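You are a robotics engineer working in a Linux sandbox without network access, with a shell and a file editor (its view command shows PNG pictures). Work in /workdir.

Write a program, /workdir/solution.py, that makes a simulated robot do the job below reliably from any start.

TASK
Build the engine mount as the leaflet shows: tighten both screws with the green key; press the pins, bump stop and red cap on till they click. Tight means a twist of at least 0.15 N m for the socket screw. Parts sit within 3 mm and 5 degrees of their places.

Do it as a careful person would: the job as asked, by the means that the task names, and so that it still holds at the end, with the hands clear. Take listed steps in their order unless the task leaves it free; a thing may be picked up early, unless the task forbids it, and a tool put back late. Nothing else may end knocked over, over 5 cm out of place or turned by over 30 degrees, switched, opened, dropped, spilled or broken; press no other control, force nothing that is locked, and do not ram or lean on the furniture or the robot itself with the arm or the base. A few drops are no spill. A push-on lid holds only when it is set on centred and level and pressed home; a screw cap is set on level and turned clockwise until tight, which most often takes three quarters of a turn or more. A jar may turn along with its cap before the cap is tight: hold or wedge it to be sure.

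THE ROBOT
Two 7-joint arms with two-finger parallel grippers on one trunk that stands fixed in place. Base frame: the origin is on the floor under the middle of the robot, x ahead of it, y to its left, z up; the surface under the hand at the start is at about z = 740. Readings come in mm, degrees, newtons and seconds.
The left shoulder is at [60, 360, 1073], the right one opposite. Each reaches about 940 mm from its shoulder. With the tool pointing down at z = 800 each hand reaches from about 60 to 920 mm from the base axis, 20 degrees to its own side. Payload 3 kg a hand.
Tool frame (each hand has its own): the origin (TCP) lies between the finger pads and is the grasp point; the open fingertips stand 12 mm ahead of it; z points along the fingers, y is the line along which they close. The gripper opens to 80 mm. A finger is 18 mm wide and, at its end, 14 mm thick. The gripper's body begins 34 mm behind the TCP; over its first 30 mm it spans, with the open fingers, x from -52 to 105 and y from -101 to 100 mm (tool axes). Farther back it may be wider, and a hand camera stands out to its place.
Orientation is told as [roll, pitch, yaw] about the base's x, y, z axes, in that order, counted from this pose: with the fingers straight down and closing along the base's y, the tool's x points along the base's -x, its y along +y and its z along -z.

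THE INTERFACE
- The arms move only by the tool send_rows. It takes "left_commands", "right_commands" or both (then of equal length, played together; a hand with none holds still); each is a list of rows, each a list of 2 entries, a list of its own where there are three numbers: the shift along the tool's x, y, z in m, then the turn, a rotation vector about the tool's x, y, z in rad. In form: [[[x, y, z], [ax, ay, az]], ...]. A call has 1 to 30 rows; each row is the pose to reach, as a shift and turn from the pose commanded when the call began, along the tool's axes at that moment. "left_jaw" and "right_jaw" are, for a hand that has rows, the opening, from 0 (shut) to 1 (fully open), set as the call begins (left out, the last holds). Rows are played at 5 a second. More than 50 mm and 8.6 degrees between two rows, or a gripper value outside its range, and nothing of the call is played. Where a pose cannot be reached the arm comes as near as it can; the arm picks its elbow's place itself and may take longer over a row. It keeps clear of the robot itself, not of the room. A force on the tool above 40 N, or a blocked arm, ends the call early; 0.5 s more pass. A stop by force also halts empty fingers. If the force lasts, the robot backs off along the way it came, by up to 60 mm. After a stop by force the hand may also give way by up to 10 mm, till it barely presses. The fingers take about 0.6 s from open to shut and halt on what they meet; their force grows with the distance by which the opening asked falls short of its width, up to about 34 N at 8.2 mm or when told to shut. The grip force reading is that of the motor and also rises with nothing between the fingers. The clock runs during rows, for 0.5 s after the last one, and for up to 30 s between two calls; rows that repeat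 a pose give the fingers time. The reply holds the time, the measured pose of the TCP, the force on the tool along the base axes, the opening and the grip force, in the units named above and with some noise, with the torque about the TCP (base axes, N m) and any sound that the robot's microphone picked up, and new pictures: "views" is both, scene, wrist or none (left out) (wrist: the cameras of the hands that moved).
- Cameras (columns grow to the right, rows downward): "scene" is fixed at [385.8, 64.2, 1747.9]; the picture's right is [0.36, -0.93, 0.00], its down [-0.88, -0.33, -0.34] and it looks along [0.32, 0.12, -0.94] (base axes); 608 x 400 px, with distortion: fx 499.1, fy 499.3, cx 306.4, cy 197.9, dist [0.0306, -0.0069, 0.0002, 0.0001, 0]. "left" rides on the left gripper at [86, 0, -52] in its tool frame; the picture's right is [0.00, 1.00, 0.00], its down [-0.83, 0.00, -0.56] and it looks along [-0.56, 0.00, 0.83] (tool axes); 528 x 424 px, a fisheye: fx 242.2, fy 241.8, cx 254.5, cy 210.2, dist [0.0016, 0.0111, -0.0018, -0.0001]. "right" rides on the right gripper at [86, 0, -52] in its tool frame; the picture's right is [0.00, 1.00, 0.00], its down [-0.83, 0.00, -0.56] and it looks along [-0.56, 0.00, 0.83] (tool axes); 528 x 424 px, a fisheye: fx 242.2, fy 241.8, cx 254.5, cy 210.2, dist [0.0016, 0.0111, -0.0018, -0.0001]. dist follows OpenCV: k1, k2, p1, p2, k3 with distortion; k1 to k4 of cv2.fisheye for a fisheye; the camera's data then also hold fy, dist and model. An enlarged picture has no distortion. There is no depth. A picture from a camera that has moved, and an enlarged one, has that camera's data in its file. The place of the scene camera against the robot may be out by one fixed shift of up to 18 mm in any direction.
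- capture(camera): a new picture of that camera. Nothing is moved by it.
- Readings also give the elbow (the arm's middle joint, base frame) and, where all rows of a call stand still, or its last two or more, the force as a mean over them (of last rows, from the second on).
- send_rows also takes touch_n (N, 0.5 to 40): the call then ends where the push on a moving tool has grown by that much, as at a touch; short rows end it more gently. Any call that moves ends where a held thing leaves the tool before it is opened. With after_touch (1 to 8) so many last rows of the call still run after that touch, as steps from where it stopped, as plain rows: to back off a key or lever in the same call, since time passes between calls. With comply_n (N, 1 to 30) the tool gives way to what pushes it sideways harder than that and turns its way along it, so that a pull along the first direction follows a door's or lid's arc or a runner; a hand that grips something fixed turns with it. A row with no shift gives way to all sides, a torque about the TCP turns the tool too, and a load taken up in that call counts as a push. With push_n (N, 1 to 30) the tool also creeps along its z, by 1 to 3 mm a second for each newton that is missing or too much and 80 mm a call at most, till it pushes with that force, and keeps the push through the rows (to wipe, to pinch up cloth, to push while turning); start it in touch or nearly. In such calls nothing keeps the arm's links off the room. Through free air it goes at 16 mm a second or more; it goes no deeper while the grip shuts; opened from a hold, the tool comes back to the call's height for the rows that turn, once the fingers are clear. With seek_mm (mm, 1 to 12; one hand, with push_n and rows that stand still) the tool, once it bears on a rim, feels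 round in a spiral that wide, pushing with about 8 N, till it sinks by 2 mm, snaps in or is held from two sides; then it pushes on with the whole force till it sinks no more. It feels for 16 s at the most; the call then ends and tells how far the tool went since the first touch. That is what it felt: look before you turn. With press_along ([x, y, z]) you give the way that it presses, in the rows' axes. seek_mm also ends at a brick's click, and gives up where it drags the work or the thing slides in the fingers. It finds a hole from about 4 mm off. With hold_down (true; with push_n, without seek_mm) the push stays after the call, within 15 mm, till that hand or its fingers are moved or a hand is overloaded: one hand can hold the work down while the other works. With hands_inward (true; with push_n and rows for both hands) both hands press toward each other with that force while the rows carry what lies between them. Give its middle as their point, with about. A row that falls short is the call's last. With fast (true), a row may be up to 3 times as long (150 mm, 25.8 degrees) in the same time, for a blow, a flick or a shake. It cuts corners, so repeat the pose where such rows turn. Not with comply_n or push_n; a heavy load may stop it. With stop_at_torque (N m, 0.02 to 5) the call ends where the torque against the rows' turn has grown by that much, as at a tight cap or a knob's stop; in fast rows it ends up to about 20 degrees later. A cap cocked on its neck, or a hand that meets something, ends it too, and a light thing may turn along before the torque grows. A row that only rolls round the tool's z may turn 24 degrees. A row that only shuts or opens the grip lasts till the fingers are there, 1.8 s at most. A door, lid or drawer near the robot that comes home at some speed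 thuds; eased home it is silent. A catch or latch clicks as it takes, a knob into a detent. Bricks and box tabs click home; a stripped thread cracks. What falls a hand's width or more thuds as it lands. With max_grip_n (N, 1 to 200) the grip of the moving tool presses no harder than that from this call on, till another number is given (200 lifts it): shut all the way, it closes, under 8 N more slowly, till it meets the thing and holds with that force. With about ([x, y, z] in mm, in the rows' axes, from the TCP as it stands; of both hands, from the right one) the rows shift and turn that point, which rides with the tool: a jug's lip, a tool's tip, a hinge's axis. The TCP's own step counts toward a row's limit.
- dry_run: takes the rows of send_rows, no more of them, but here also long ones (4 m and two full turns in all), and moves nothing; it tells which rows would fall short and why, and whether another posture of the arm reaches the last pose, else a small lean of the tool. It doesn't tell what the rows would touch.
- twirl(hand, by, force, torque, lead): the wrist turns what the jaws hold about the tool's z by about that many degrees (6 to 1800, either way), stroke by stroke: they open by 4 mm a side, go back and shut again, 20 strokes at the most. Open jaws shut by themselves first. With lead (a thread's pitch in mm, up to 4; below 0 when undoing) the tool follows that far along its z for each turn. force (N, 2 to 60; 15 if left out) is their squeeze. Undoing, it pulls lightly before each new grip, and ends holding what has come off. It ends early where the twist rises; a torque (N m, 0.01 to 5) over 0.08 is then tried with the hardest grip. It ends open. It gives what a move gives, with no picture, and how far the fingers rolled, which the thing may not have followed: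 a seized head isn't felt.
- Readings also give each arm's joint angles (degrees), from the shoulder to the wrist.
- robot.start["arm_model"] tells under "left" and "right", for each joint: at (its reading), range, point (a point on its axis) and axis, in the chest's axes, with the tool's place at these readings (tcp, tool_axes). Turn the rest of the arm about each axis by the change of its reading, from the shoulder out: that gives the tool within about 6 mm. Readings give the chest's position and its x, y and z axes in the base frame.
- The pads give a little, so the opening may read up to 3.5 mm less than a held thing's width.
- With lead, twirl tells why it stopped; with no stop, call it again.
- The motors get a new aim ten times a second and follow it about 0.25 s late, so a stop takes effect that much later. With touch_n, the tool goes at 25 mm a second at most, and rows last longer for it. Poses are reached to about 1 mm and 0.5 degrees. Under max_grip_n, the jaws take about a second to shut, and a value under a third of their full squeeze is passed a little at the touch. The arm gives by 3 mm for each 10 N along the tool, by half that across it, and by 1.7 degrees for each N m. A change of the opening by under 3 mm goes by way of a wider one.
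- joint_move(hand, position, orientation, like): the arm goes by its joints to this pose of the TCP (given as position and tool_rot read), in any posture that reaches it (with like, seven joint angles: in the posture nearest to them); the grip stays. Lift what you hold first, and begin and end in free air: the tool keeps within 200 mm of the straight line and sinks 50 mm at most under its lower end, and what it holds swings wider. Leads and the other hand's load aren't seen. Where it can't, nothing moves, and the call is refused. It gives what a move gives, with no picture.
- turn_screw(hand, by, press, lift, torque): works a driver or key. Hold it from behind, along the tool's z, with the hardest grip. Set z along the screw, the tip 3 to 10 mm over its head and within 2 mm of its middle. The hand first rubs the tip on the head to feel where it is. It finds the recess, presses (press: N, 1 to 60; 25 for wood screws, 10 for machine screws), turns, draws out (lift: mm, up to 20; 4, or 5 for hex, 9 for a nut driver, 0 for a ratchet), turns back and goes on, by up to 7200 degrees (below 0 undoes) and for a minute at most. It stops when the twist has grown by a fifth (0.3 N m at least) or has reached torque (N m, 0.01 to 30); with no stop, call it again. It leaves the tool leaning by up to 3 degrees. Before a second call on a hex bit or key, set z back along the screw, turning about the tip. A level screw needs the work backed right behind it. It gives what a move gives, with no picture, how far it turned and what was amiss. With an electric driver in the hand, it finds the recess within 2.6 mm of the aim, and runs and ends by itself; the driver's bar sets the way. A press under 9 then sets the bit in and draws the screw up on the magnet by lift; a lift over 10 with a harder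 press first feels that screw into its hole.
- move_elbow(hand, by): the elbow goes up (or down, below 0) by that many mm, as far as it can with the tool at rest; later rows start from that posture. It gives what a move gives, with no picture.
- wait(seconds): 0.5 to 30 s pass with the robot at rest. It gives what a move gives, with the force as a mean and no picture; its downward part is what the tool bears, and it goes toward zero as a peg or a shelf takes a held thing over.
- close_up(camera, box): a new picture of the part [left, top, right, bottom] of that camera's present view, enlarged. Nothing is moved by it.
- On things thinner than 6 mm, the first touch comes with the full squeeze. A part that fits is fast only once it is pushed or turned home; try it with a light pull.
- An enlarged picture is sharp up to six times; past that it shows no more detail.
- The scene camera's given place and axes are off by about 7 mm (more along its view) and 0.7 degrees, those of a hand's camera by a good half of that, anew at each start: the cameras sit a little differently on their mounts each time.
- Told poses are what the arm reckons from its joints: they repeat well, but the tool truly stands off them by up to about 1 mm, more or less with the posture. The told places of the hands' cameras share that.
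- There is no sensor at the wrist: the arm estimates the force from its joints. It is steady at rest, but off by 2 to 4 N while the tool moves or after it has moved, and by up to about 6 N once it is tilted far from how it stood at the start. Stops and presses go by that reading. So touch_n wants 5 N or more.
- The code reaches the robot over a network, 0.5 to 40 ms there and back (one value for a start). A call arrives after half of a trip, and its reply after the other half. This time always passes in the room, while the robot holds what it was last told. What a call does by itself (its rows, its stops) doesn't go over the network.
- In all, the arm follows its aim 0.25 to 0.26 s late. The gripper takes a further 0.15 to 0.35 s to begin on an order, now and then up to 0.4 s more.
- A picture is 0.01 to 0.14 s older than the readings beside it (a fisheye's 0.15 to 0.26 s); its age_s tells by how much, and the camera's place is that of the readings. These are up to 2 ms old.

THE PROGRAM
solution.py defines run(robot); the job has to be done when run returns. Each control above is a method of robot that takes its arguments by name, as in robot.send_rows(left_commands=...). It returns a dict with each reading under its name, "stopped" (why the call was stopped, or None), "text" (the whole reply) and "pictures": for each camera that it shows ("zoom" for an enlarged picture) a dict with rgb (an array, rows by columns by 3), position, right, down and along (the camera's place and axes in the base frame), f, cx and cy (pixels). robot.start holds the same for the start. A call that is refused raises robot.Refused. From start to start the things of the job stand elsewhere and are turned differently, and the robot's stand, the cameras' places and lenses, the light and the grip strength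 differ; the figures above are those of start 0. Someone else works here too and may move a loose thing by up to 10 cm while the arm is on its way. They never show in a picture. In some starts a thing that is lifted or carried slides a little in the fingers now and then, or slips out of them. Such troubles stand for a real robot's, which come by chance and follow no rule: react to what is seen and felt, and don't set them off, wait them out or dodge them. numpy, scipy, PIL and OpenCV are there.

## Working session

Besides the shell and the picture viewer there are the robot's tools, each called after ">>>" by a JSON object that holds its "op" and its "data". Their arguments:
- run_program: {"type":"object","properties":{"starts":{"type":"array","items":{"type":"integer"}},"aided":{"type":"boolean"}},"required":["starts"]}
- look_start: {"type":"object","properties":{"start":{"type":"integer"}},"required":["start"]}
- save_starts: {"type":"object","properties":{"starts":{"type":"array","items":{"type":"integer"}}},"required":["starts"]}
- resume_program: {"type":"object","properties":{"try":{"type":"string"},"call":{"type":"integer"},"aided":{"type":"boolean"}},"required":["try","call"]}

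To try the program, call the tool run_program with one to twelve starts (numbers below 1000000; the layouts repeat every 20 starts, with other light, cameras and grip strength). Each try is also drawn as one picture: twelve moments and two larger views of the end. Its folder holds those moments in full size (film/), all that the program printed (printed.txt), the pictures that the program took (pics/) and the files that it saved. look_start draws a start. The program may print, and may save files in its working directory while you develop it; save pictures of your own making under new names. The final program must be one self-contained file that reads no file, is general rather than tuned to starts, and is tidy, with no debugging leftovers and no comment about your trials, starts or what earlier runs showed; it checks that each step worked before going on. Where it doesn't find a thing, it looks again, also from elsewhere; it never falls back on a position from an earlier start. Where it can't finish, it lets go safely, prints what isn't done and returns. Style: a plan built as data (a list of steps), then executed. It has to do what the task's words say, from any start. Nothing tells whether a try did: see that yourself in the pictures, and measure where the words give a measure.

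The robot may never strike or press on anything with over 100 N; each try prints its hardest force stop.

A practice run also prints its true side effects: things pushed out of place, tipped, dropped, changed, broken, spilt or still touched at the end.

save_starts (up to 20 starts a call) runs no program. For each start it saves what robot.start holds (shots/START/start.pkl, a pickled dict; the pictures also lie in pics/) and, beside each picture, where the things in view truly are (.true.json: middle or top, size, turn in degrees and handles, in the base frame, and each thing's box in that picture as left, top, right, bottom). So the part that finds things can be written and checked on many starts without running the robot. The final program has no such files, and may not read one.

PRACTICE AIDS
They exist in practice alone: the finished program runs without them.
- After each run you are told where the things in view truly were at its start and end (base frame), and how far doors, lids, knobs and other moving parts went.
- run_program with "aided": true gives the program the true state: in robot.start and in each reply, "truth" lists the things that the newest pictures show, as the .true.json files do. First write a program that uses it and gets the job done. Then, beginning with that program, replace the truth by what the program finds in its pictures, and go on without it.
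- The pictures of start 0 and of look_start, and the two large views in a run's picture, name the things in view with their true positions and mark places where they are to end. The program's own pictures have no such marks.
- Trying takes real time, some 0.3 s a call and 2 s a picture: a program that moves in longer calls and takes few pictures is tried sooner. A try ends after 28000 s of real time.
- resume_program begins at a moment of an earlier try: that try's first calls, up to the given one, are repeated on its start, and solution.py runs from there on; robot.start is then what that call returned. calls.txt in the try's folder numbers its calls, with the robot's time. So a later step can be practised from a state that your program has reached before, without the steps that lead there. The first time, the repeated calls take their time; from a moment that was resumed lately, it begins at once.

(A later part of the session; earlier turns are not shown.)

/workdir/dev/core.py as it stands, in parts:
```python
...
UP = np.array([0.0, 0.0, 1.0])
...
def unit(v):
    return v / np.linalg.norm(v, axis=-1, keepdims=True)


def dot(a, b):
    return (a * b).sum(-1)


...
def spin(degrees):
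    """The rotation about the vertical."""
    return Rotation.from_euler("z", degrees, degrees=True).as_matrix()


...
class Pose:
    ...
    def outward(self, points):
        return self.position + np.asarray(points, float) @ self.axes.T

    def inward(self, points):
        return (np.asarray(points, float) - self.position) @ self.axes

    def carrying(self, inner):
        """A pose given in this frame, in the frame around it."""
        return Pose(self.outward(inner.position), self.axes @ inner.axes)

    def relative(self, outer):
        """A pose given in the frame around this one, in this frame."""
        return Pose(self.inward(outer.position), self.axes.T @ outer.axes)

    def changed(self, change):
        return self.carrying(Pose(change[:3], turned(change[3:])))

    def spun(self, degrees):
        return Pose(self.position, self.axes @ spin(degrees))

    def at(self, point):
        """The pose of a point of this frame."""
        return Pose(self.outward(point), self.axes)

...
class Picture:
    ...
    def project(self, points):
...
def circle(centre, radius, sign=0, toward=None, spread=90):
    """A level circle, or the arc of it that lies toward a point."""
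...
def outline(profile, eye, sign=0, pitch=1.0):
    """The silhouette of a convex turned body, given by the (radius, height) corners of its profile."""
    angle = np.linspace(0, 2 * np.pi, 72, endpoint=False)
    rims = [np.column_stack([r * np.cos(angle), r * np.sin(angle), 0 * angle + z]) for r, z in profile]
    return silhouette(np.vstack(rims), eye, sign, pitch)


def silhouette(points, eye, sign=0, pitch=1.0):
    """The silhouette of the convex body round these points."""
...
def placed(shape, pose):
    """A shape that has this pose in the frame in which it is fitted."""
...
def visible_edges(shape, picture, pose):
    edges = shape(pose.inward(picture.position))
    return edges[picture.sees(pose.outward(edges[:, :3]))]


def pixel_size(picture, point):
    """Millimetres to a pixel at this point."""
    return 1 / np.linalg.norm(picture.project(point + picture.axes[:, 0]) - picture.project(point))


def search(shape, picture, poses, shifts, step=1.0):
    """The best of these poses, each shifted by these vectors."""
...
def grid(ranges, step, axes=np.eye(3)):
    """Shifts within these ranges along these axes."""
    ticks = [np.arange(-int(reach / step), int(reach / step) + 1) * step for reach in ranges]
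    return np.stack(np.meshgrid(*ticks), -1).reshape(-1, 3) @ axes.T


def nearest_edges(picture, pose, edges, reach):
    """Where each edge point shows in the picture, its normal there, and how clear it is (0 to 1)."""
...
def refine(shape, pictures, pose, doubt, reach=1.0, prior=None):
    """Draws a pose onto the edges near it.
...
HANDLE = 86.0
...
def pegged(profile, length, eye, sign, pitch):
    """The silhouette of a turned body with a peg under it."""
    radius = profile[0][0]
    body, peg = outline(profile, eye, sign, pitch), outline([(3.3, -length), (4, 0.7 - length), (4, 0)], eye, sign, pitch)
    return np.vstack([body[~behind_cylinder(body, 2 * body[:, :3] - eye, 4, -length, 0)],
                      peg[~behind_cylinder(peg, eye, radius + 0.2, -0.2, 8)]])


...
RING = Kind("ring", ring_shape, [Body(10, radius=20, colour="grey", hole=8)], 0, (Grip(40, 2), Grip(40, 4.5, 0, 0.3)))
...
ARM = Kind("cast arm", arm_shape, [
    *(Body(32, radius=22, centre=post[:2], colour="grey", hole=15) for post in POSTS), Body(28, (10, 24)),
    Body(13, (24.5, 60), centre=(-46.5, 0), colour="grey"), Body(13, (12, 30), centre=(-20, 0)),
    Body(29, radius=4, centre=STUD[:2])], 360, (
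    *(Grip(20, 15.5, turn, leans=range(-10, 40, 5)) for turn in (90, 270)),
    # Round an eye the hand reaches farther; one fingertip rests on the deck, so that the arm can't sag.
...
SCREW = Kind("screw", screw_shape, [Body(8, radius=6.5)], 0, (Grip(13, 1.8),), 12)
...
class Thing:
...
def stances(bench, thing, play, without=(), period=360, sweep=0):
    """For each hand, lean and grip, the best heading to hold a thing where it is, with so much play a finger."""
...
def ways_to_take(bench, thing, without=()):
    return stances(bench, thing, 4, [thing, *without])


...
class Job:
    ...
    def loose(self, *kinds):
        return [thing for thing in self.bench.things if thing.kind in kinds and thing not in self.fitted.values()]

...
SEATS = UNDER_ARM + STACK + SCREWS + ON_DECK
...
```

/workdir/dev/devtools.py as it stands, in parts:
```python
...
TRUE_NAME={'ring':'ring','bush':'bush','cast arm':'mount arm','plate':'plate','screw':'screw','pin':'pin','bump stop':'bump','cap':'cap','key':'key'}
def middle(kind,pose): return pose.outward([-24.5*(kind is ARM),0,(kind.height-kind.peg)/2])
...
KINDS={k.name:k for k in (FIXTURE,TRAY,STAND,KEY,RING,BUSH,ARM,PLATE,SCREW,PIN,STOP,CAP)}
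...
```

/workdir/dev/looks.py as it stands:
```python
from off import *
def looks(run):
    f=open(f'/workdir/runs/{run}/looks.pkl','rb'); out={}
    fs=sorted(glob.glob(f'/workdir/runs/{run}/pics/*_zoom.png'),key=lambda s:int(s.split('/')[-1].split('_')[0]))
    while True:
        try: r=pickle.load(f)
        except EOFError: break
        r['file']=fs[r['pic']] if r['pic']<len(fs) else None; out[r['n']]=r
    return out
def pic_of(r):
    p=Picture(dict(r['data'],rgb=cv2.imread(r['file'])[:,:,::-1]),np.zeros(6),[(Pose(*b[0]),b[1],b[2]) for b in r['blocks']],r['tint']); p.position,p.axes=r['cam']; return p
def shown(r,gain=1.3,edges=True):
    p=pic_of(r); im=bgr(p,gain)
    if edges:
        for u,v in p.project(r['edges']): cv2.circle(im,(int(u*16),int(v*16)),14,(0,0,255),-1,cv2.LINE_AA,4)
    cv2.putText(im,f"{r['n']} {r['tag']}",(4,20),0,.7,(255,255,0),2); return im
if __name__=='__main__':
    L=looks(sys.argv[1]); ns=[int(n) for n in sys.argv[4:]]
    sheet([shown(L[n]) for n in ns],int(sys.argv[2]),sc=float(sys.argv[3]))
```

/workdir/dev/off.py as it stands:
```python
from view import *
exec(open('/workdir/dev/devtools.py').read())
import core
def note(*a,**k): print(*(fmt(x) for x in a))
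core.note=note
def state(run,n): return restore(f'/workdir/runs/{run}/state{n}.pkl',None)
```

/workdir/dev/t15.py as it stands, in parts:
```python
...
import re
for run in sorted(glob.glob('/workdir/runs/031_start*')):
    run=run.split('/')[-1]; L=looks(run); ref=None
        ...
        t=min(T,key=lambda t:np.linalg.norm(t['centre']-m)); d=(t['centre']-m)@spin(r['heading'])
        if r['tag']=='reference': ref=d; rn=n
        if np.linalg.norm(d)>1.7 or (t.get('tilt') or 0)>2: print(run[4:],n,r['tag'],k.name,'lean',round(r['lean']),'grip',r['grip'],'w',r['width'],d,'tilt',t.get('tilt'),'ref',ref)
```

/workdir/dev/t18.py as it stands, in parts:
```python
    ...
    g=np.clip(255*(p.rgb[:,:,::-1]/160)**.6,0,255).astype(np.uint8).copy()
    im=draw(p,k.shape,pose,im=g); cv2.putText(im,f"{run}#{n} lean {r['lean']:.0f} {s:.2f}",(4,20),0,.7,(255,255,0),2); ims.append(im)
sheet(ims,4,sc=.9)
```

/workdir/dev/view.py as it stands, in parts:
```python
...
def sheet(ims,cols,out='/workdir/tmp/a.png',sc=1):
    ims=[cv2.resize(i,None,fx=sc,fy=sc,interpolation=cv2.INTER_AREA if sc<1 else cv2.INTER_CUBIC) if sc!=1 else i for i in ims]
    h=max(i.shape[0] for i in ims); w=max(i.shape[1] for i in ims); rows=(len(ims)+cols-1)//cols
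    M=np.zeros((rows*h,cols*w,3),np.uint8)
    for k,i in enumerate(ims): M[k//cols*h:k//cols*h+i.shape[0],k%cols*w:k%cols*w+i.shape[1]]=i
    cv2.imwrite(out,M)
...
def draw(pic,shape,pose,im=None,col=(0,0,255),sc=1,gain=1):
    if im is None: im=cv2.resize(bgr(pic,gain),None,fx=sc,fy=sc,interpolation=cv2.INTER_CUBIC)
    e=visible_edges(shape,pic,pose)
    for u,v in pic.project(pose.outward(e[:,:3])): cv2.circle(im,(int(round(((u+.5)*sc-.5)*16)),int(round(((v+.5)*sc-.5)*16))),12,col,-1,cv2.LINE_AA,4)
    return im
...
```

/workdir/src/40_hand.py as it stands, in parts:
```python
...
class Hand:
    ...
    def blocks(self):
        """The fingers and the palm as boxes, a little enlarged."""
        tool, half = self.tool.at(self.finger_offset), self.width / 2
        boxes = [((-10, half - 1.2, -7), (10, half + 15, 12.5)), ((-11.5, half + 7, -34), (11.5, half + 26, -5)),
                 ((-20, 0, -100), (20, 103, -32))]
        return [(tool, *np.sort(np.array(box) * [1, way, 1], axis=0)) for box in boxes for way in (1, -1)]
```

View /workdir/tmp/a.png

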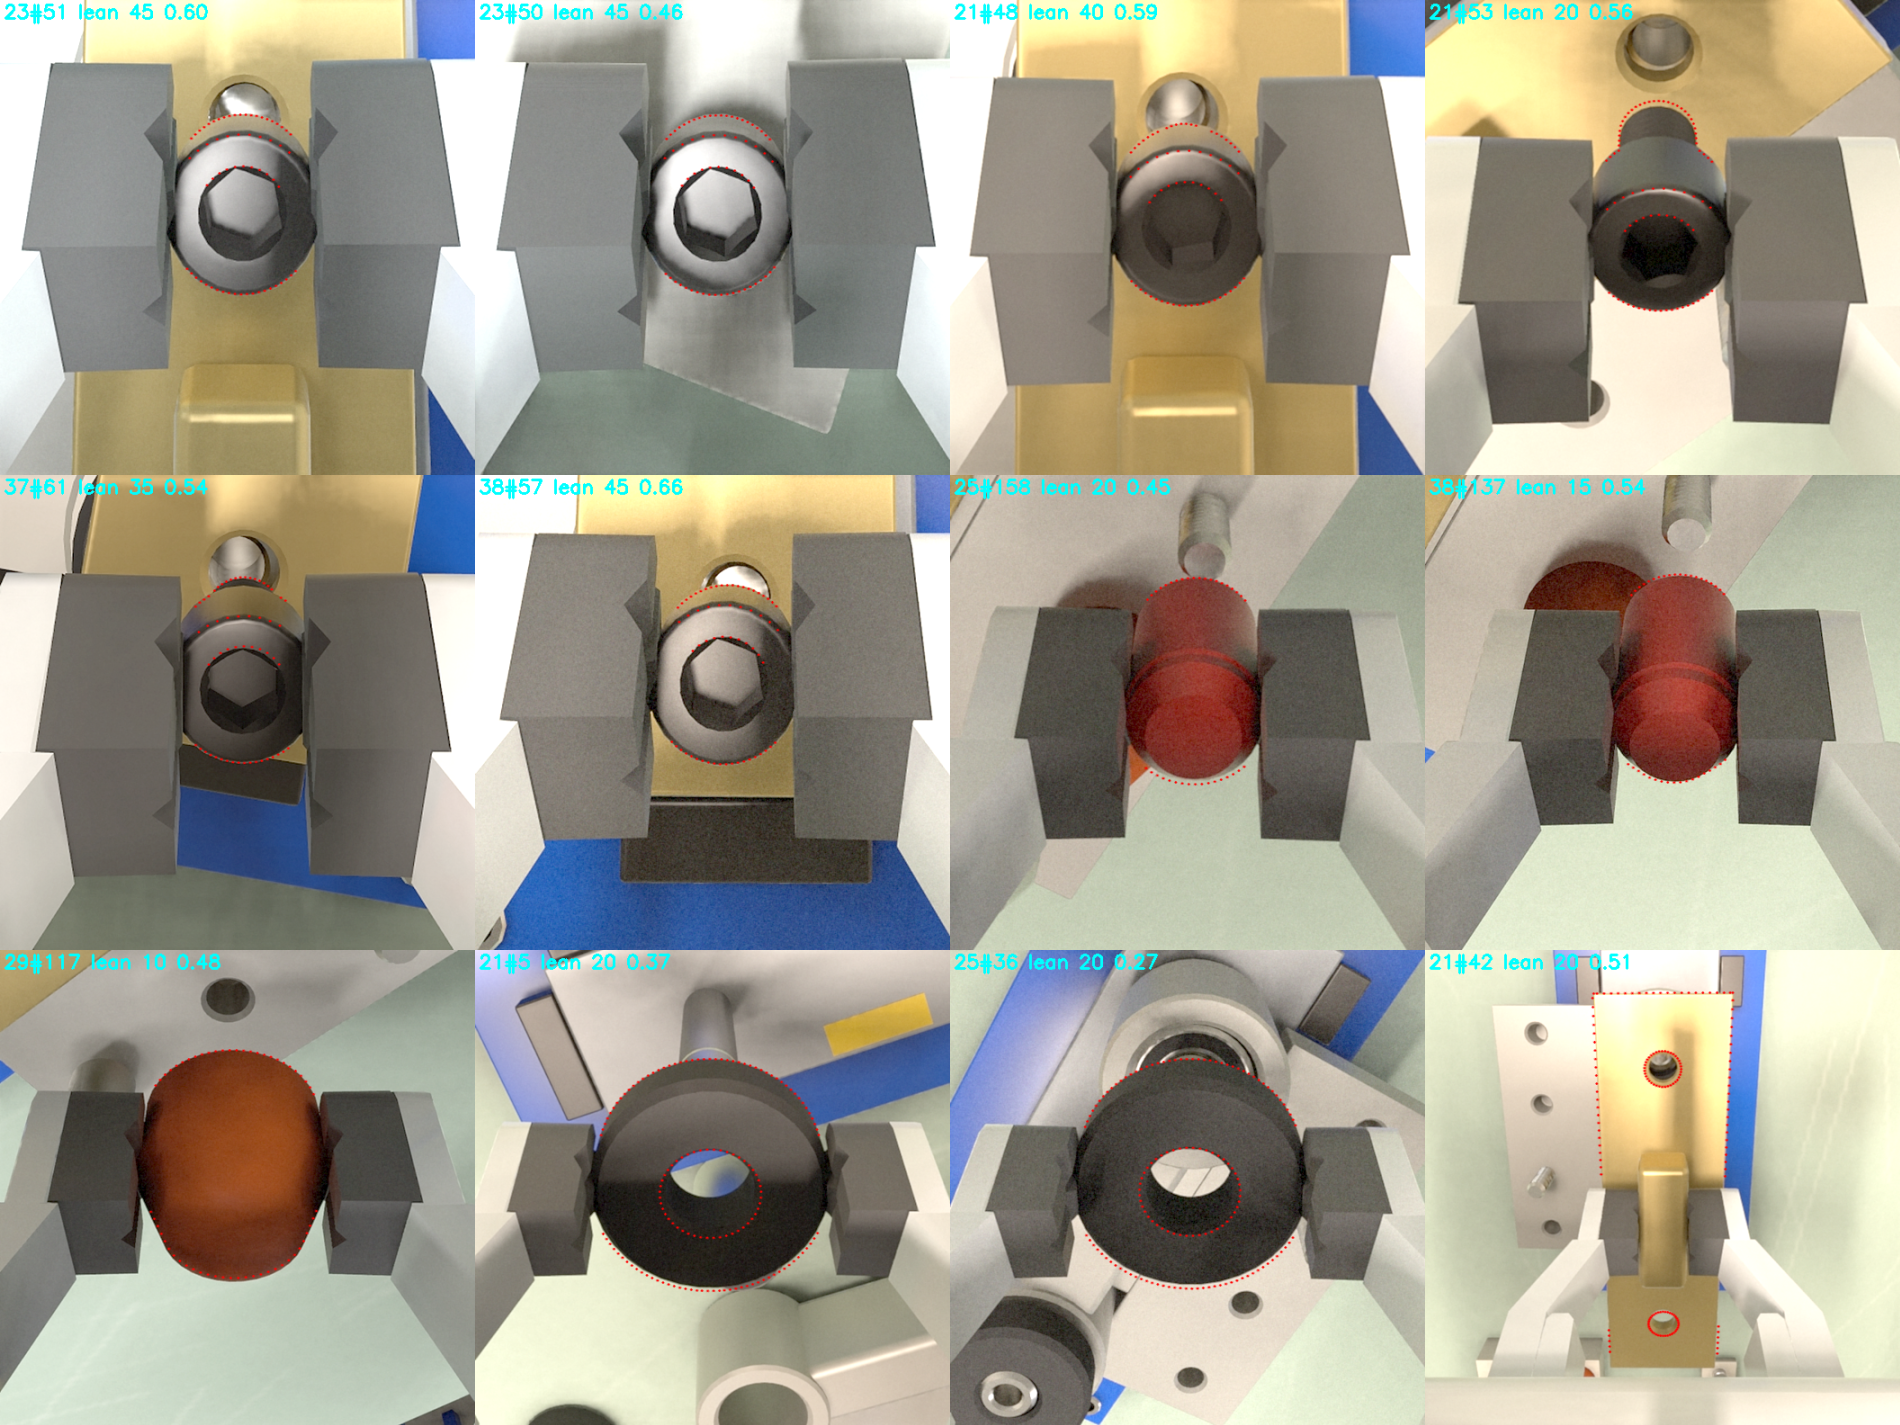

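```bash
cd /workdir/dev; cat > t17.py <<'EOF'
from looks import *
def screw2(eye):
    e=pegged([(6.4, 0), (6.4, 7.6), (6.0, 8)], 12, eye, 1, 0.5); e[(e[:,2]>-.1)&(e[:,2]<1),6]=0
    return np.vstack([e, circle((0, 0, 7.8), 6.2, 0, eye, 60), circle((0, 0, 8), 3.7, 1), circle((0, 0, 8), 3.7, 1, eye, 60)])
def ring2(eye): return np.vstack([outline([(18.6, 0), (19.7, 1), (19.7, 8.6), (18.4, 10)], eye, 1), circle((0, 0, 10), 8.3)])
SCREW.shape=screw2; RING.shape=ring2
def agreement(shape,p,pose,tol=.5):
    e=visible_edges(shape,p,pose); w=max(tol/pixel_size(p,pose.position),1.5)
    f,nr,cl=nearest_edges(p,pose,e,w); return (cl*(np.abs(dot(f-p.project(pose.outward(e[:,:3])),nr))<=w)).mean()
def setup(r,held):
    k=KINDS[r['kind']]; g=k.grips[r['grip']]; tool=Pose(*r['tool']); lp=tool.carrying(held)
    pivot=Pose(lp.outward([*g.place,(g.tip+k.height)/2]),spin(r['heading'])); inner=pivot.relative(lp)
    return k,g,tool,pivot,inner,placed(k.shape,inner)
def true(r,k,pose):
    m=middle(k,pose); T=[t for t in r['truth'] or [] if TRUE_NAME[k.name] in t['name'] and 'centre' in t]
    if not T: return np.full(3,np.nan)
    t=min(T,key=lambda t:np.linalg.norm(t['centre']-m)); return (t['centre']-m)@spin(r['heading'])
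def level(k,shape,p,pivot,reach):
    turns=np.arange(-3,3.1,.75) if k is ARM else (0,)
    pose=search(shape,p,[pivot.spun(t) for t in turns],grid([reach,1.2,0],.2,pivot.axes),.45)
    loosely=np.array([.5,3,1])*(k.period>0)
    pose=refine(shape,[p],pose,[2,1,0,*loosely],1.0,pivot)[0]; return pose,agreement(shape,p,pose)
rows=[]
for run in sorted(glob.glob('/workdir/runs/031_start*')):
    run=run.split('/')[-1]; L=looks(run); held=None
    for n,r in L.items():
        if 'kind' not in r or r['kind']=='key': continue
        p=pic_of(r)
        if r['tag']=='reference':
            k,g,tool,pivot,inner,shape=setup(r,Pose(*r['held'])); lp=pivot.carrying(inner)
            p.blocks.append((lp,np.array([-99,-99,-30.]),np.array([99,99,-.5])))
            pose,rs=level(k,shape,p,pivot,3); held=tool.relative(pose.carrying(inner)); d0=pivot.relative(pose); t0=true(r,k,pose.carrying(inner)); continue
        if held is None: continue
        k,g,tool,pivot,inner,shape=setup(r,held); held=None
        firm,fs=level(k,shape,p,pivot,1.2)
        low=search(shape,p,[pivot],grid([0,.8,5],.2,pivot.axes)-3*UP,.45); loosely=np.array([.5,3,1])*(k.period>0)
        low,ls=refine(shape,[p],low,[0,1,3,*loosely],1.0,pivot); ls=agreement(shape,p,low)
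        swings=[Pose(pivot.position,firm.axes).changed(np.array([0,0,0,0,a,0])) for a in range(-32,33,4)]
        free=search(shape,p,swings,grid([7,.8,7],.8,pivot.axes),1.0); free,ss=refine(shape,[p],free,[2,1,2,loosely[0],4,loosely[2]],1.2); ss=agreement(shape,p,free)
        tf=true(r,k,firm.carrying(inner)); tl=true(r,k,low.carrying(inner))
        rows.append((k.name,r['lean'],*d0.position[:2],*t0,*tf,*tl,rs,fs,ls,ss,pivot.inward(low.position)[2],pivot.inward(firm.position)[0]))
        if abs(rows[-1][-2])>1.1 or ss>fs+.12 or np.abs(tf).max()>1.4:
            print(run[9:],n,k.name,round(r['lean']),'ref',d0.position[:2],f'{rs:.2f}','| firm',pivot.inward(firm.position)[:2],f'{fs:.2f}',tf,f'| low {rows[-1][-2]:.1f} {ls:.2f}',tl,f'| free {ss:.2f}')
for name in sorted({r[0] for r in rows}):
    A=np.array([r[1:] for r in rows if r[0]==name]); print(name,len(A),'\n  mean',np.nanmean(A,0),'\n  sd  ',np.nanstd(A,0), 'min',A[:,12:14].min(0))
EOF
time python3 t17.py
```

```text
21 42 plate 20 ref [-1.26  0.39] 0.54 | firm [ 0.69 -0.34] 0.65 [-1.65 -0.4  -0.7 ] | low -1.1 0.74 [-0.94 -0.42  0.36] | free 0.77
21 48 screw 40 ref [-0.17 -0.16] 0.54 | firm [-0.03  0.16] 0.57 [-1.45  0.1  -0.  ] | low 0.1 0.57 [-1.48  0.1  -0.1 ] | free 0.66
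22 42 plate 20 ref [-0.15  0.13] 0.48 | firm [ 0.08 -0.03] 0.60 [-0.32 -0.26  0.4 ] | low -0.7 0.65 [-0.22 -0.34  1.07] | free 0.75
23 45 plate 20 ref [0.2  0.56] 0.46 | firm [ 0.14 -0.05] 0.67 [-1.19 -0.4   0.1 ] | low -0.4 0.69 [-1.02  0.32  0.5 ] | free 0.84
25 143 pin 15 ref [0.03 0.09] 0.80 | firm [1.67 1.13] 0.27 [-1.68 -1.06 -2.6 ] | low -3.4 0.82 [-0.01  0.08  0.79] | free 0.58
25 158 cap 20 ref [ 0.34 -0.05] 0.63 | firm [-0.15  0.26] 0.67 [-0.78 -0.58 -0.7 ] | low -0.5 0.88 [-0.93 -0.53 -0.17] | free 0.87
26 45 plate 20 ref [-0.4  -0.26] 0.50 | firm [ 0.11 -0.08] 0.70 [-1.41  0.37  0.2 ] | low -0.4 0.73 [-1.25  0.12  0.63] | free 0.79
26 51 screw 45 ref [-1.6   0.25] 0.93 | firm [0.27 0.04] 0.90 [-0.19  0.56 -0.  ] | low -1.1 0.91 [0.08 0.62 1.14] | free 0.90
26 138 pin 20 ref [ 0.12 -0.09] 0.63 | firm [ 0.03 -0.09] 0.82 [-1.45  0.2  -0.5 ] | low -0.0 0.81 [-1.42  0.2  -0.46] | free 0.81
28 10 ring 20 ref [ 0.09 -0.14] 0.71 | firm [1.16 0.33] 0.77 [-0.21  0.2  -0.2 ] | low -1.2 0.65 [0.95 0.23 1.02] | free 0.78
29 15 bush 25 ref [0.04 0.05] 0.87 | firm [0.06 0.05] 0.94 [ 0.54  1.99 -0.4 ] | low -0.1 0.94 [ 0.6   1.99 -0.31] | free 0.94
29 31 ring 20 ref [-0.23  0.16] 0.61 | firm [-0.06  0.1 ] 0.69 [ 0.19  1.63 -0.2 ] | low 0.1 0.68 [ 0.13  1.62 -0.29] | free 0.69
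29 42 plate 20 ref [-0.15  0.81] 0.51 | firm [ 0.1  -0.95] 0.68 [-0.57  0.49 -0.7 ] | low -0.3 0.71 [-0.44  0.29 -0.43] | free 0.82
34 48 plate 30 ref [0.66 0.48] 0.56 | firm [-0.33 -0.37] 0.58 [ 0.79 -0.05 -0.  ] | low -1.0 0.64 [0.66 0.02 0.96] | free 0.70
37 49 plate 20 ref [-0.8  -0.39] 0.48 | firm [ 0.81 -0.28] 0.63 [-0.97  1.07 -2.6 ] | low -2.1 0.74 [-0.01  0.1  -0.45] | free 0.85
37 55 screw 45 ref [-0.19 -0.4 ] 0.73 | firm [0.58 0.39] 0.81 [-0.85 -0.21 -0.5 ] | low -2.1 0.81 [-0.27 -0.24  1.58] | free 0.85
37 61 screw 35 ref [0.01 0.26] 0.78 | firm [ 1.06 -0.4 ] 0.70 [-0.91  0.04 -1.6 ] | low -2.8 0.69 [ 0.15 -0.03  1.2 ] | free 0.60
38 10 ring 45 ref [-0.15  0.01] 0.87 | firm [-0.28  0.09] 0.83 [-0.58 -0.01  0.7 ] | low 1.4 0.83 [-0.86 -0.03 -0.71] | free 0.83
38 57 screw 45 ref [0.35 0.23] 0.90 | firm [ 0.38 -0.15] 0.83 [-1.58  0.24 -0.2 ] | low -1.3 0.84 [-1.2   0.16  1.05] | free 0.84
bump stop 7 
  mean [11.43 -0.4   0.06  0.35  0.08  0.36  0.02 -0.33  0.46  0.23 -0.38  0.48  0.83  0.98  0.98  0.98 -0.02  0.21] 
  sd   [2.26 0.56 0.13 0.56 0.52 0.43 0.71 0.35 0.16 0.74 0.37 0.2  0.04 0.   0.   0.   0.22 0.23] min [0.76 0.97]
bush 26 
  mean [25.    0.11  0.05 -0.55  0.11  0.02 -0.44  0.17 -0.09 -0.42  0.17 -0.03  0.89  0.92  0.92  0.91 -0.06  0.02] 
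  sd   [7.34 0.21 0.12 0.53 0.69 0.1  0.51 0.51 0.31 0.51 0.51 0.37 0.04 0.03 0.03 0.03 0.23 0.14] min [0.79 0.85]
cap 9 
  mean [23.89 -0.17  0.07 -0.6   0.05  0.58 -0.23  0.11  0.2  -0.28  0.12  0.29  0.7   0.79  0.81  0.81 -0.09 -0.05] 
  sd   [6.98 0.67 0.22 0.48 0.6  0.22 0.45 0.61 0.38 0.58 0.56 0.38 0.09 0.09 0.08 0.08 0.24 0.17] min [0.58 0.67]
cast arm 12 
  mean [20.   -0.02  0.05 -0.16  0.08  0.17 -0.31  0.11  0.27 -0.3   0.    0.71  0.69  0.7   0.72  0.72 -0.61  0.08] 
  sd   [7.07 0.39 0.2  0.61 0.56 0.15 0.65 0.41 0.33 0.66 0.42 0.31 0.06 0.08 0.09 0.09 0.2  0.2 ] min [0.62 0.46]
pin 14 
  mean [17.5   0.17  0.12 -0.27 -0.1   0.54 -0.77 -0.38 -0.26 -0.53 -0.3   0.12  0.7   0.8   0.84  0.82 -0.38  0.24] 
  sd   [2.5  0.26 0.18 0.37 0.39 0.05 0.43 0.32 0.75 0.39 0.28 0.49 0.11 0.15 0.03 0.08 0.85 0.43] min [0.52 0.27]
plate 12 
  mean [20.83 -0.25  0.22 -0.34 -0.06  0.36 -0.59 -0.   -0.33 -0.38 -0.09  0.27  0.49  0.67  0.72  0.8  -0.6   0.17] 
  sd   [2.76 0.5  0.36 0.24 0.6  0.32 0.65 0.47 0.79 0.52 0.32 0.54 0.05 0.05 0.04 0.04 0.56 0.29] min [0.42 0.58]
ring 51 
  mean [26.27 -0.17  0.06 -0.24  0.04  0.06 -0.14  0.08  0.21 -0.13  0.07  0.14  0.66  0.71  0.71  0.72  0.07  0.01] 
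  sd   [8.68 0.32 0.13 0.66 0.47 0.36 0.52 0.55 0.41 0.53 0.54 0.5  0.12 0.08 0.08 0.08 0.4  0.28] min [0.45 0.55]
screw 19 
  mean [39.21 -0.26  0.1  -0.31  0.19 -0.13 -0.42  0.02 -0.1  -0.31  0.01  0.23  0.74  0.75  0.75  0.76 -0.33  0.11] 
  sd   [8.15 0.55 0.17 0.44 0.46 0.19 0.52 0.4  0.48 0.5  0.41 0.81 0.16 0.1  0.1  0.1  0.92 0.3 ] min [0.47 0.56]
real	0m57.468s
user	0m58.254s
sys	0m1.882s
```

```bash
cd /workdir/dev; cat > t19.py <<'EOF'
from looks import *
def handle_shape(eye):
    corners = np.array(list(itertools.product((-3.6, 3.6), (-29.25, 29.25), (-4.6, 4.6))))
    rounding = 5.4 * unit(np.array(list(itertools.product((-1, 0, 1), repeat=3))) + 1e-9)
    return silhouette((corners[:, None] + rounding).reshape(-1, 3), eye, 0, 1.5)
def tip_shape(eye):
    hexagon = np.array([(np.sin(angle), np.cos(angle)) for angle in np.radians(range(0, 360, 60))])
    e=silhouette(np.array([(*(r*c), z-HANDLE) for c in hexagon for r,z in ((2.9,0),(3.35,.6),(3.35,20))]), eye, 1, 0.3)
    return e[e[:,2]<5-HANDLE]
def keyfit(r):
    p=pic_of(r); tool=Pose(*r['tool']); lp=tool.carrying(Pose(*r['held']))
    pose=lp.at(HANDLE*UP); ax=spin(r['heading'])
    pose=search(handle_shape,p,[pose],grid([0,1,7],.5,ax),.8)
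    pose,hs=refine(handle_shape,[p],pose,[0.1,1,3,0,0,1],1.0)
    swings=[pose.changed(np.array([0,0,0,b,a,0])) for a in np.arange(-24,24,.4) for b in (-.6,0,.6)]
    pose=search(tip_shape,p,swings,grid([0,0,0],1),.3)
    pose,ts=refine(tip_shape,[p],pose,[0,0,0,1,1,0],.6)
    return p,pose,hs,ts,lp
ims=[];A=[]
import time
for run in sys.argv[1:]:
    L=looks('031_start'+run)
    for n,r in L.items():
        if r.get('kind')!='key' or r['tag']!='in hand': continue
        t0=time.time(); p,pose,hs,ts,lp=keyfit(r); key=pose.at(-HANDLE*UP); dt=time.time()-t0
        T=[t for t in r['truth'] if 'key' in t['name'] and 'centre' in t]; t=min(T,key=lambda t:np.linalg.norm(t['centre']-key.outward([0,0,48])))
        e=(t['centre']-key.outward([0,0,48]))@spin(r['heading']); A.append([*e,hs,ts,dt])
        if np.abs(e).max()>1.8 or ts<.6 or hs<.5:
            print(run,n,f'{hs:.2f} {ts:.2f}',e,'tilt',t.get('tilt'),round(key.tilt,1),'moved',(key.position-lp.position)@spin(r['heading']))
            im=draw(p,tip_shape,pose,sc=4,gain=1.8); u,v=(p.project(key.position)*4).astype(int); im=cv2.copyMakeBorder(im,150,150,150,150,0)[max(v,0):max(v,0)+300,u:u+300].copy(); cv2.putText(im,f"{run}#{n}",(4,20),0,.7,(255,255,0),2); ims.append(im)
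    B=np.array(A); print(run,len(B),B.mean(0),B.std(0)); A=[]
if ims: sheet(ims[:24],6)
EOF
time python3 t19.py 21 25 26 29 37
```

```text
21 58 0.68 0.99 [ 2.81 -0.69  0.12] tilt 0 0.9 moved [ 0.41 -0.17 -0.24]
21 59 0.64 0.99 [1.91 0.51 0.63] tilt 1 0.4 moved [ 0.51  0.02 -0.1 ]
21 60 0.66 0.99 [ 2.38 -0.62 -0.  ] tilt 0 0.6 moved [0.49 0.1  0.04]
21 61 0.67 0.99 [2.39 0.41 0.82] tilt 0 0.5 moved [ 0.6  -0.01 -0.24]
21 62 0.67 0.99 [ 2.23 -0.31 -0.36] tilt 0 0.5 moved [ 0.54 -0.08 -0.03]
21 63 0.68 0.99 [1.91 0.33 0.05] tilt 0 0.5 moved [ 0.66  0.16 -0.32]
21 64 0.63 0.99 [2.07 0.21 0.2 ] tilt 0 0.3 moved [ 0.53 -0.29 -0.09]
21 65 0.70 0.99 [2.26 0.29 0.1 ] tilt 0 0.4 moved [ 0.4   0.14 -0.1 ]
21 66 0.71 0.99 [2.69 0.42 0.53] tilt 0 0.5 moved [ 0.75  0.05 -0.11]
21 67 0.74 0.99 [1.93 0.15 0.01] tilt 0 0.5 moved [0.35 0.17 0.  ]
21 69 0.71 0.99 [2.   0.89 0.63] tilt 1 0.5 moved [ 0.38  0.14 -0.11]
21 70 0.71 0.99 [2.41 0.38 0.75] tilt 0 0.3 moved [ 0.31 -0.21 -0.12]
21 71 0.72 0.98 [ 1.93  0.44 -0.19] tilt 0 0.2 moved [0.14 0.05 0.04]
21 72 0.75 0.98 [ 1.94  0.61 -0.3 ] tilt 1 0.1 moved [ 0.21  0.04 -0.08]
21 74 0.73 0.97 [ 1.92  1.3  -0.06] tilt 0 0.2 moved [0.25 0.08 0.07]
21 76 0.75 0.63 [ 2.3   0.38 -0.21] tilt 1 0.2 moved [ 0.02  0.12 -0.13]
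21 82 0.69 0.75 [2.25 1.35 0.19] tilt 3 2.7 moved [ 3.99 -0.05  0.05]
21 84 0.75 0.72 [2.06 0.5  0.34] tilt 1 0.8 moved [ 1.29  0.07 -0.03]
21 86 0.77 0.78 [1.88 0.34 0.46] tilt 2 1.4 moved [1.91 0.11 0.04]
21 91 0.79 0.25 [-5.72  0.12 -1.27] tilt 5 15.9 moved [23.61  0.61  3.28]
21 93 0.80 0.41 [-1.19  0.87  0.25] tilt 8 13.5 moved [20.31 -0.88  2.33]
21 97 0.79 0.70 [ 2.   -0.03  0.3 ] tilt 3 2.7 moved [4.18 0.17 0.09]
21 98 0.81 0.59 [ 1.84 -0.41  0.56] tilt 3 2.9 moved [ 4.21 -0.01  0.05]
21 102 0.84 0.34 [-3.77  0.18 -0.  ] tilt 5 13.4 moved [20.11  0.42  2.2 ]
21 104 0.84 0.32 [-1.96  0.33  0.05] tilt 8 12.5 moved [18.48  0.68  2.23]
21 111 0.83 0.50 [-3.96  0.78 -0.98] tilt 4 11.2 moved [16.4  -0.16  1.84]
21 113 0.86 0.54 [0.42 0.12 0.03] tilt 3 2.2 moved [ 3.13 -0.49 -0.1 ]
21 164 0.31 0.48 [-10.11   0.18  -1.17] tilt 4 17.1 moved [24.24 -1.01  2.74]
21 89 [0.68 0.17 0.08 0.81 0.85 0.18] [1.74 0.42 0.42 0.09 0.17 0.01]
25 96 0.69 0.33 [-3.08  0.53  0.77] tilt 7 14.2 moved [21.45 -0.93  2.61]
25 97 0.69 0.61 [ 2.93 -0.54  1.53] tilt 13 15.0 moved [22.44  0.42  2.88]
25 115 0.69 0.52 [0.93 0.22 0.44] tilt 4 4.0 moved [ 6.28 -0.11  0.25]
25 117 0.65 0.44 [-2.33 -1.64  0.75] tilt 8 14.7 moved [21.89  1.22  2.63]
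25 118 0.76 0.30 [-4.8  -1.19 -0.25] tilt 5 15.6 moved [22.61  0.46  3.23]
25 120 0.72 0.46 [ 3.58 -0.42  1.8 ] tilt 7 3.9 moved [ 5.77 -0.48  0.13]
25 121 0.67 0.45 [ 0.22 -1.08  0.45] tilt 10 14.7 moved [22.18  1.86  2.75]
25 123 0.72 0.50 [-5.19  0.54  0.47] tilt 4 13.9 moved [20.61 -1.93  2.42]
25 125 0.66 0.40 [-0.57 -1.31  0.49] tilt 9 14.5 moved [21.29  2.3   2.68]
25 127 0.70 0.47 [-5.51  0.92  0.38] tilt 3 13.7 moved [20.44 -1.66  2.43]
25 129 0.75 0.57 [ 0.63 -0.12  0.89] tilt 3 3.2 moved [ 4.74 -0.05  0.02]
25 132 0.75 0.49 [-3.57  1.02 -0.29] tilt 6 12.9 moved [19.2  -1.98  2.36]
25 134 0.74 0.50 [-0.88  0.97  0.79] tilt 8 12.0 moved [17.81 -1.86  1.72]
25 135 0.81 0.70 [-6.38  0.18  0.14] tilt 1 9.7 moved [15.15 -0.26  1.2 ]
25 150 0.43 0.99 [-1.79  0.27 -0.03] tilt 2 0.3 moved [-1.7   0.14 -0.07]
25 163 0.35 0.97 [-1.89  0.5   0.36] tilt 4 1.6 moved [ 0.07  0.56 -0.21]
25 167 0.45 0.98 [ 0.87 -1.12  1.29] tilt 0 0.3 moved [-0.68  0.28 -1.09]
25 182 0.63 0.98 [ 2.48 -1.49  1.33] tilt 1 1.0 moved [ 0.42 -0.08  0.  ]
25 69 [0.32 0.03 0.73 0.7  0.82 0.21] [1.84 0.61 0.45 0.07 0.2  0.01]
26 63 0.71 0.97 [ 1.88 -1.16  0.72] tilt 1 0.8 moved [ 0.7  -0.13 -0.11]
26 106 0.49 0.79 [ 0.31 -1.06  0.65] tilt 3 2.4 moved [ 3.85  0.06 -0.04]
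26 115 0.68 0.35 [-6.24  0.74 -0.82] tilt 3 15.4 moved [22.68 -1.46  3.1 ]
26 117 0.65 0.37 [ 4.61 -0.08  0.19] tilt 3 8.6 moved [-12.75  -0.05   0.93]
26 130 0.66 0.32 [-5.85 -0.49 -0.46] tilt 3 14.1 moved [20.58 -0.14  2.59]
26 61 [ 0.97 -0.66  0.34  0.67  0.86  0.22] [1.41 0.55 0.36 0.04 0.15 0.01]
29 59 0.40 0.99 [0.31 0.6  0.16] tilt 0 0.4 moved [ 0.86 -0.09  0.  ]
29 61 0.19 0.92 [ 4.48 -0.44 -1.  ] tilt 5 0.8 moved [ 1.67 -0.15  0.5 ]
29 62 0.40 0.99 [ 0.51  0.37 -0.23] tilt 0 0.3 moved [-0.35  0.1  -0.12]
29 63 0.45 0.99 [0.47 0.68 0.13] tilt 0 0.4 moved [-0.   -0.08 -0.26]
29 66 0.30 0.99 [ 3.38 -0.89  0.03] tilt 4 1.3 moved [-0.74 -0.15 -0.14]
29 67 0.16 0.79 [ 5.12  0.53 -0.82] tilt 6 0.4 moved [0.52 0.   0.45]
29 68 0.44 0.99 [0.24 0.45 0.41] tilt 1 0.4 moved [ 0.45 -0.03 -0.02]
29 71 0.57 0.99 [ 5.23 -0.85  0.34] tilt 5 1.5 moved [-0.7  -0.29 -0.27]
29 72 0.58 0.99 [4.9  0.03 0.3 ] tilt 6 1.7 moved [-1.14 -0.01 -0.31]
29 86 0.71 0.48 [-2.5  -0.82  0.12] tilt 9 18.0 moved [26.75  0.16  4.08]
29 87 0.61 0.49 [0.74 0.94 0.16] tilt 3 3.2 moved [ 4.9  -0.25  0.26]
29 91 0.61 0.58 [0.28 0.32 0.9 ] tilt 1 0.9 moved [-1.19  0.52 -0.2 ]
29 92 0.68 0.58 [0.73 0.74 0.65] tilt 1 1.0 moved [-1.44  0.11 -0.13]
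29 41 [0.85 0.29 0.24 0.63 0.84 0.2 ] [1.55 0.5  0.4  0.16 0.17 0.01]
37 65 0.46 0.99 [-0.74  1.33  0.33] tilt 0 1.2 moved [-2.2  -0.35 -0.17]
37 93 0.74 0.35 [-6.9   0.06 -1.53] tilt 6 19.1 moved [28.41  0.65  4.59]
37 96 0.80 0.46 [-7.65  0.15 -1.4 ] tilt 5 18.8 moved [27.67  1.05  4.7 ]
37 98 0.78 0.31 [-6.15 -0.4  -1.29] tilt 6 18.5 moved [27.59  0.6   4.18]
37 99 0.73 0.43 [-1.63  0.95  0.33] tilt 10 16.5 moved [24.5  -0.26  3.48]
37 100 0.76 0.33 [-2.92  0.42  0.17] tilt 8 16.3 moved [24.32 -0.47  3.28]
37 101 0.80 0.47 [-0.77  0.25  0.29] tilt 10 15.3 moved [22.73  0.15  3.02]
37 102 0.77 0.46 [-1.83  0.82 -0.13] tilt 9 15.6 moved [23.35 -0.77  3.12]
37 103 0.75 0.61 [2.88 0.09 1.09] tilt 12 13.7 moved [20.19 -0.97  2.27]
37 104 0.71 0.37 [ 0.98 -0.65  0.7 ] tilt 13 16.0 moved [23.67  0.61  3.37]
37 105 0.84 0.49 [-0.29  0.23  1.11] tilt 10 15.2 moved [22.84 -0.37  2.84]
37 106 0.78 0.50 [-2.09  0.12  0.27] tilt 9 15.1 moved [22.45 -0.72  2.97]
37 107 0.79 0.46 [-3.04  0.65  0.4 ] tilt 8 15.8 moved [23.59 -0.13  3.06]
37 108 0.69 0.72 [ 2.25 -0.01  1.36] tilt 14 15.6 moved [23.42 -0.8   3.09]
37 109 0.72 0.74 [2.54 0.13 1.12] tilt 14 15.8 moved [23.41 -1.26  3.17]
37 110 0.70 0.77 [ 2.33 -0.07  0.92] tilt 15 16.9 moved [25.23 -0.91  3.74]
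37 111 0.73 0.85 [ 2.74 -0.39  1.54] tilt 15 17.1 moved [25.13 -0.91  3.71]
37 112 0.76 0.94 [2.35 0.12 1.3 ] tilt 16 18.5 moved [27.23 -1.34  4.39]
37 113 0.80 0.87 [2.99 0.35 1.34] tilt 16 17.9 moved [26.38 -1.14  4.18]
37 114 0.80 0.90 [3.09 0.43 1.77] tilt 16 18.4 moved [27.33 -1.07  4.18]
37 115 0.71 0.79 [2.77 0.32 1.37] tilt 15 16.8 moved [24.76 -1.43  3.68]
37 116 0.71 0.36 [ 7.33 -1.21  2.93] tilt 15 10.1 moved [15.1   2.18  1.34]
37 117 0.71 0.41 [13.11 -0.46  2.88] tilt 15 1.0 moved [ 1.26 -0.12 -0.05]
37 118 0.78 0.91 [3.02 0.48 1.67] tilt 16 18.4 moved [27.21 -0.98  4.27]
37 119 0.72 0.96 [ 2.74 -0.22  1.8 ] tilt 16 18.8 moved [27.78 -1.48  4.55]
37 120 0.75 0.88 [ 3.32 -0.23  1.98] tilt 16 18.0 moved [27.03 -1.27  4.1 ]
37 121 0.69 0.31 [ 1.22 -0.86  1.09] tilt 13 16.0 moved [23.67  0.57  3.28]
37 122 0.75 0.64 [2.38 0.09 0.98] tilt 13 14.2 moved [21.25 -1.04  2.57]
37 123 0.74 0.64 [2.55 0.55 1.24] tilt 13 14.5 moved [21.42 -1.04  2.71]
37 124 0.76 0.23 [1.15 0.01 0.47] tilt 12 14.5 moved [21.81 -0.63  2.66]
37 125 0.76 0.41 [-0.56  0.18  0.25] tilt 11 15.5 moved [22.91 -0.76  2.99]
37 126 0.78 0.40 [-2.    0.73  0.11] tilt 9 14.9 moved [21.99 -0.74  2.9 ]
37 127 0.77 0.49 [-2.61  0.19  0.39] tilt 9 15.4 moved [22.99  0.45  2.94]
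37 128 0.69 0.32 [ 2.85 -0.7   1.9 ] tilt 14 15.9 moved [23.65  0.56  3.12]
37 129 0.79 0.38 [-3.83 -0.17  0.35] tilt 7 16.0 moved [24.03  0.02  3.18]
37 130 0.79 0.32 [-4.25  0.58 -0.37] tilt 7 16.3 moved [24.1  -0.46  3.55]
37 131 0.72 0.40 [-10.19   0.93  -1.58] tilt 2 18.0 moved [26.53  0.04  4.32]
37 142 0.75 0.36 [-5.28 -0.53 -1.32] tilt 8 20.7 moved [30.41  0.25  5.39]
37 143 0.79 0.49 [-3.79 -0.42 -0.37] tilt 9 19.8 moved [29.05  1.02  4.98]
37 144 0.72 0.41 [0.04 0.06 0.57] tilt 13 19.4 moved [28.67  0.39  4.85]
37 145 0.76 0.44 [-1.33  0.34  0.61] tilt 12 18.3 moved [27.17  0.32  4.19]
37 146 0.76 0.45 [-3.64 -0.49 -0.25] tilt 10 20.4 moved [29.74  0.76  5.37]
37 147 0.76 0.36 [-5.64  0.38 -0.7 ] tilt 8 19.7 moved [28.72 -0.1   5.05]
37 149 0.80 0.95 [2.15 0.63 1.16] tilt 8 9.2 moved [19.18  0.3   0.63]
37 165 0.74 0.96 [ 0.25  1.81 -0.05] tilt 1 1.0 moved [-0.9  -0.63 -0.37]
37 90 [0.16 0.6  0.44 0.74 0.73 0.21] [2.94 0.66 0.8  0.06 0.25 0.01]
real	1m12.567s
user	1m12.160s
sys	0m0.459s
```

```bash
cd /workdir; python3 - <<'EOF'
import glob,re,numpy as np
np.set_printoptions(precision=2,suppress=True,linewidth=200)
D={}
for f in sorted(glob.glob('runs/031_start*/log.txt')):
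    for l in open(f):
        if '== STEP' in l: st=int(l.split()[3])
        m=re.search(r'placed \[(.*?)\] (\S+)',l)
        if m: D.setdefault(st,[]).append([float(m[1].split()[2]),float(m[2])])
        m=re.search(r'  level \[(.*?)\] (\S+) (\S+)',l)
        if m: D.setdefault(-st,[]).append([*map(float,m[1].split()[:2]),float(m[2]),float(m[3])])
for k,v in D.items(): print(k); print(np.array(v).T)
EOF
cd dev; cat > t20.py <<'EOF'
from off import *
for run,n in (('031_start34',11),('031_start34',10),('031_start23',10),('031_start21',10)):
    j=state(run,n); seat=SEATS[n-2]; goal=j.fixture.pose.at(seat.place); print(run,seat.name,goal.position)
    for sweep in (40,20):
        P=stances(j.bench,Thing(SCREW,goal.at(7*UP)),2.5,period=0,sweep=sweep); print('  ',sweep,*[f'{s.side[0]}{s.lean}/{s.heading:.0f}:{s.worth:.2f}' for s in P.values()])
    for t in j.loose(SCREW): print('   pick',t.pose.position,*[f'{s.side[0]}{s.lean}/{s.heading:.0f}:{s.worth:.2f}' for s in ways_to_take(j.bench,t).values()])
EOF
python3 t20.py
```

```text
1
[[-0.76 -0.85 -0.36 -1.03 -1.24 -0.13 -1.28 -0.14 -0.17  0.31 -0.34 -0.6 ]
 [ 0.9   0.84  0.94  0.78  0.87  0.95  0.75  0.76  0.89  0.86  0.84  0.74]]
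2
[[-0.84 -1.72 -0.37 -0.53 -0.17 -0.86 -0.52 -1.4  -0.35 -0.38  0.02 -0.14]
 [ 0.94  0.79  0.95  0.95  0.91  0.91  0.91  0.74  0.94  0.86  0.85  0.74]]
3
[[-0.84 -1.15 -0.32 -0.24  0.9  -0.61  0.1  -1.09  0.12 -0.02  0.22 -1.03]
 [ 0.7   0.77  0.7   0.7   0.69  0.49  0.68  0.51  0.78  0.53  0.56  0.53]]
4
[[-0.87 -0.66  1.17 -0.9  -0.02 -0.73 -0.33 -0.59  0.91  0.11 -0.12 -0.38]
 [ 0.78  0.71  0.38  0.69  0.6   0.7   0.8   0.56  0.73  0.65  0.75  0.57]]
6
[[-1.37 -0.57 -1.8  -1.53 -0.19 -1.42 -1.46 -2.54  0.92 -1.03  0.21 -0.66]
 [ 0.47  0.51  0.66  0.57  0.76  0.52  0.64  0.51  0.66  0.66  0.7   0.75]]
-6
[[-0.93  0.3  -0.93 -0.35  0.27 -0.35 -0.29 -0.63 -0.6  -0.73 -0.49  0.08]
 [ 0.06 -0.04  0.63  0.19 -0.58  0.03  0.41  0.22  0.75  0.29  0.82 -0.11]
 [-0.17  0.52  0.16 -0.11  0.35  0.12 -0.04  0.36  0.23 -0.08 -0.01 -0.12]
 [ 0.54  0.48  0.58  0.52  0.76  0.52  0.54  0.53  0.73  0.62  0.73  0.69]]
7
[[-0.6  -0.73 -0.65 -0.78 -1.17 -0.26 -0.4  -0.3   0.28 -0.   -0.51 -0.45]
 [ 0.79  0.8   0.8   0.81  0.72  0.79  0.87  0.53  0.79  0.79  0.74  0.74]]
8
[[-0.6  -1.14 -0.46 -0.87 -0.59 -0.42 -1.04 -0.46 -0.43  0.12  0.02 -0.97]
 [ 0.77  0.83  0.91  0.71  0.87  0.74  0.77  0.72  0.64  0.83  0.8   0.82]]
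9
[[-0.53 -0.09 -0.94 -0.39 -0.52 -0.76 -1.24 -0.66 -0.81 -1.73 -1.11  0.38]
 [ 0.6   0.5   0.61  0.45  0.59  0.73  0.65  0.62  0.64  0.48  0.74  0.4 ]]
-9
[[ 0.62  0.68  0.33 -0.18  0.04  0.17  0.79  0.17  0.47  0.94  0.45 -0.46]
 [-0.05 -0.61 -0.05  0.26  0.35  0.2   0.17  0.69 -0.06  1.06  0.19  0.67]
 [ 0.11  0.4  -0.06 -0.14 -0.24 -0.37 -0.   -0.19  0.75  0.1   0.08 -0.42]
 [ 0.66  0.58  0.47  0.45  0.43  0.61  0.51  0.64  0.57  0.69  0.53  0.58]]
18
[[-0.44 -1.57 -2.27 -0.29 -0.86 -1.72 -1.76]
 [ 0.82  0.74  0.92  0.64  0.83  0.83  0.86]]
031_start34 screw 2 [ 867.68 -104.64  817.  ]
   40
   20 r20/410:0.22 r25/410:0.11 r30/410:0.37 r35/410:0.34 r40/70:0.38 r45/70:0.91
   pick [ 763.96 -284.63  756.  ] r-10/310:0.88 r-5/310:0.88 r0/130:0.88 r5/130:0.88 r10/130:0.88 r15/130:0.88 r20/130:0.88 r25/130:0.88 r30/120:0.88 r35/310:0.88 r40/300:0.88 r45/300:0.88
031_start34 screw 1 [867.8  -14.64 817.  ]
   40 l40/0:0.11 l45/0:0.21 r30/400:0.05 r35/410:0.35 r40/410:0.39 r45/410:0.24
   20 l35/-20:0.08 l40/-20:0.29 l45/-30:0.32 r30/390:0.30 r35/410:0.47 r40/410:0.51 r45/410:0.32
   pick [ 763.96 -284.63  756.  ] r-10/310:0.88 r-5/310:0.88 r0/130:0.88 r5/130:0.88 r10/130:0.88 r15/130:0.88 r20/130:0.88 r25/130:0.88 r30/120:0.88 r35/310:0.88 r40/300:0.88 r45/300:0.88
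   pick [ 764.   -240.67  756.  ] r-10/310:0.88 r-5/310:0.88 r0/130:0.88 r5/130:0.88 r10/130:0.88 r15/130:0.88 r20/130:0.88 r25/130:0.88 r30/310:0.88 r35/310:0.88 r40/310:0.88 r45/300:0.88
031_start23 screw 1 [818.28 -15.59 817.  ]
   40 l25/-10:0.09 l30/-20:0.14 l35/-20:0.08 r25/420:0.08 r30/420:0.16 r35/420:0.19 r40/90:0.19 r45/90:0.48
   20 l20/-40:0.31 l25/-40:0.34 l30/-30:0.43 l35/-40:0.38 l40/300:0.45 l45/300:0.96 r15/420:0.27 r20/410:0.30 r25/410:0.44 r30/410:0.48 r35/410:0.50 r40/80:0.69 r45/80:0.97
   pick [ 714.26 -285.18  756.  ] r-10/340:0.88 r-5/340:0.88 r0/160:0.88 r5/160:0.88 r10/160:0.88 r15/160:0.88 r20/160:0.88 r25/160:0.88 r30/160:0.88 r35/150:0.88 r40/140:0.88 r45/290:0.88
   pick [ 714.22 -241.31  756.  ] r-10/340:0.88 r-5/340:0.88 r0/160:0.88 r5/160:0.88 r10/160:0.88 r15/160:0.88 r20/160:0.88 r25/160:0.88 r30/160:0.88 r35/310:0.88 r40/290:0.88 r45/290:0.88
031_start21 screw 1 [ 817.9 -115.1  817. ]
   40 r-10/270:0.96 r-5/270:0.69 r0/290:0.37 r20/330:0.13 r25/340:0.18 r30/100:0.41 r35/100:0.58 r40/90:0.94 r45/90:0.97
   20 l40/-30:0.09 r-10/250:0.98 r-5/250:0.96 r0/280:0.37 r5/310:0.34 r10/310:0.30 r15/100:0.47 r20/100:0.71 r25/320:0.79 r30/90:0.86 r35/90:0.98 r40/90:1.00 r45/90:0.99
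   pick [ 714.34 -384.93  756.  ] r-10/260:0.88 r-5/110:0.88 r0/260:0.88 r5/260:0.88 r10/260:0.88 r15/260:0.88 r20/260:0.88 r25/260:0.88 r30/260:0.88 r35/260:0.88 r40/80:0.88 r45/70:0.88
   pick [ 714.23 -341.03  756.  ] r-10/260:0.88 r-5/110:0.88 r0/260:0.88 r5/260:0.88 r10/260:0.88 r15/260:0.88 r20/260:0.88 r25/260:0.88 r30/260:0.88 r35/260:0.88 r40/80:0.88 r45/260:0.88
```

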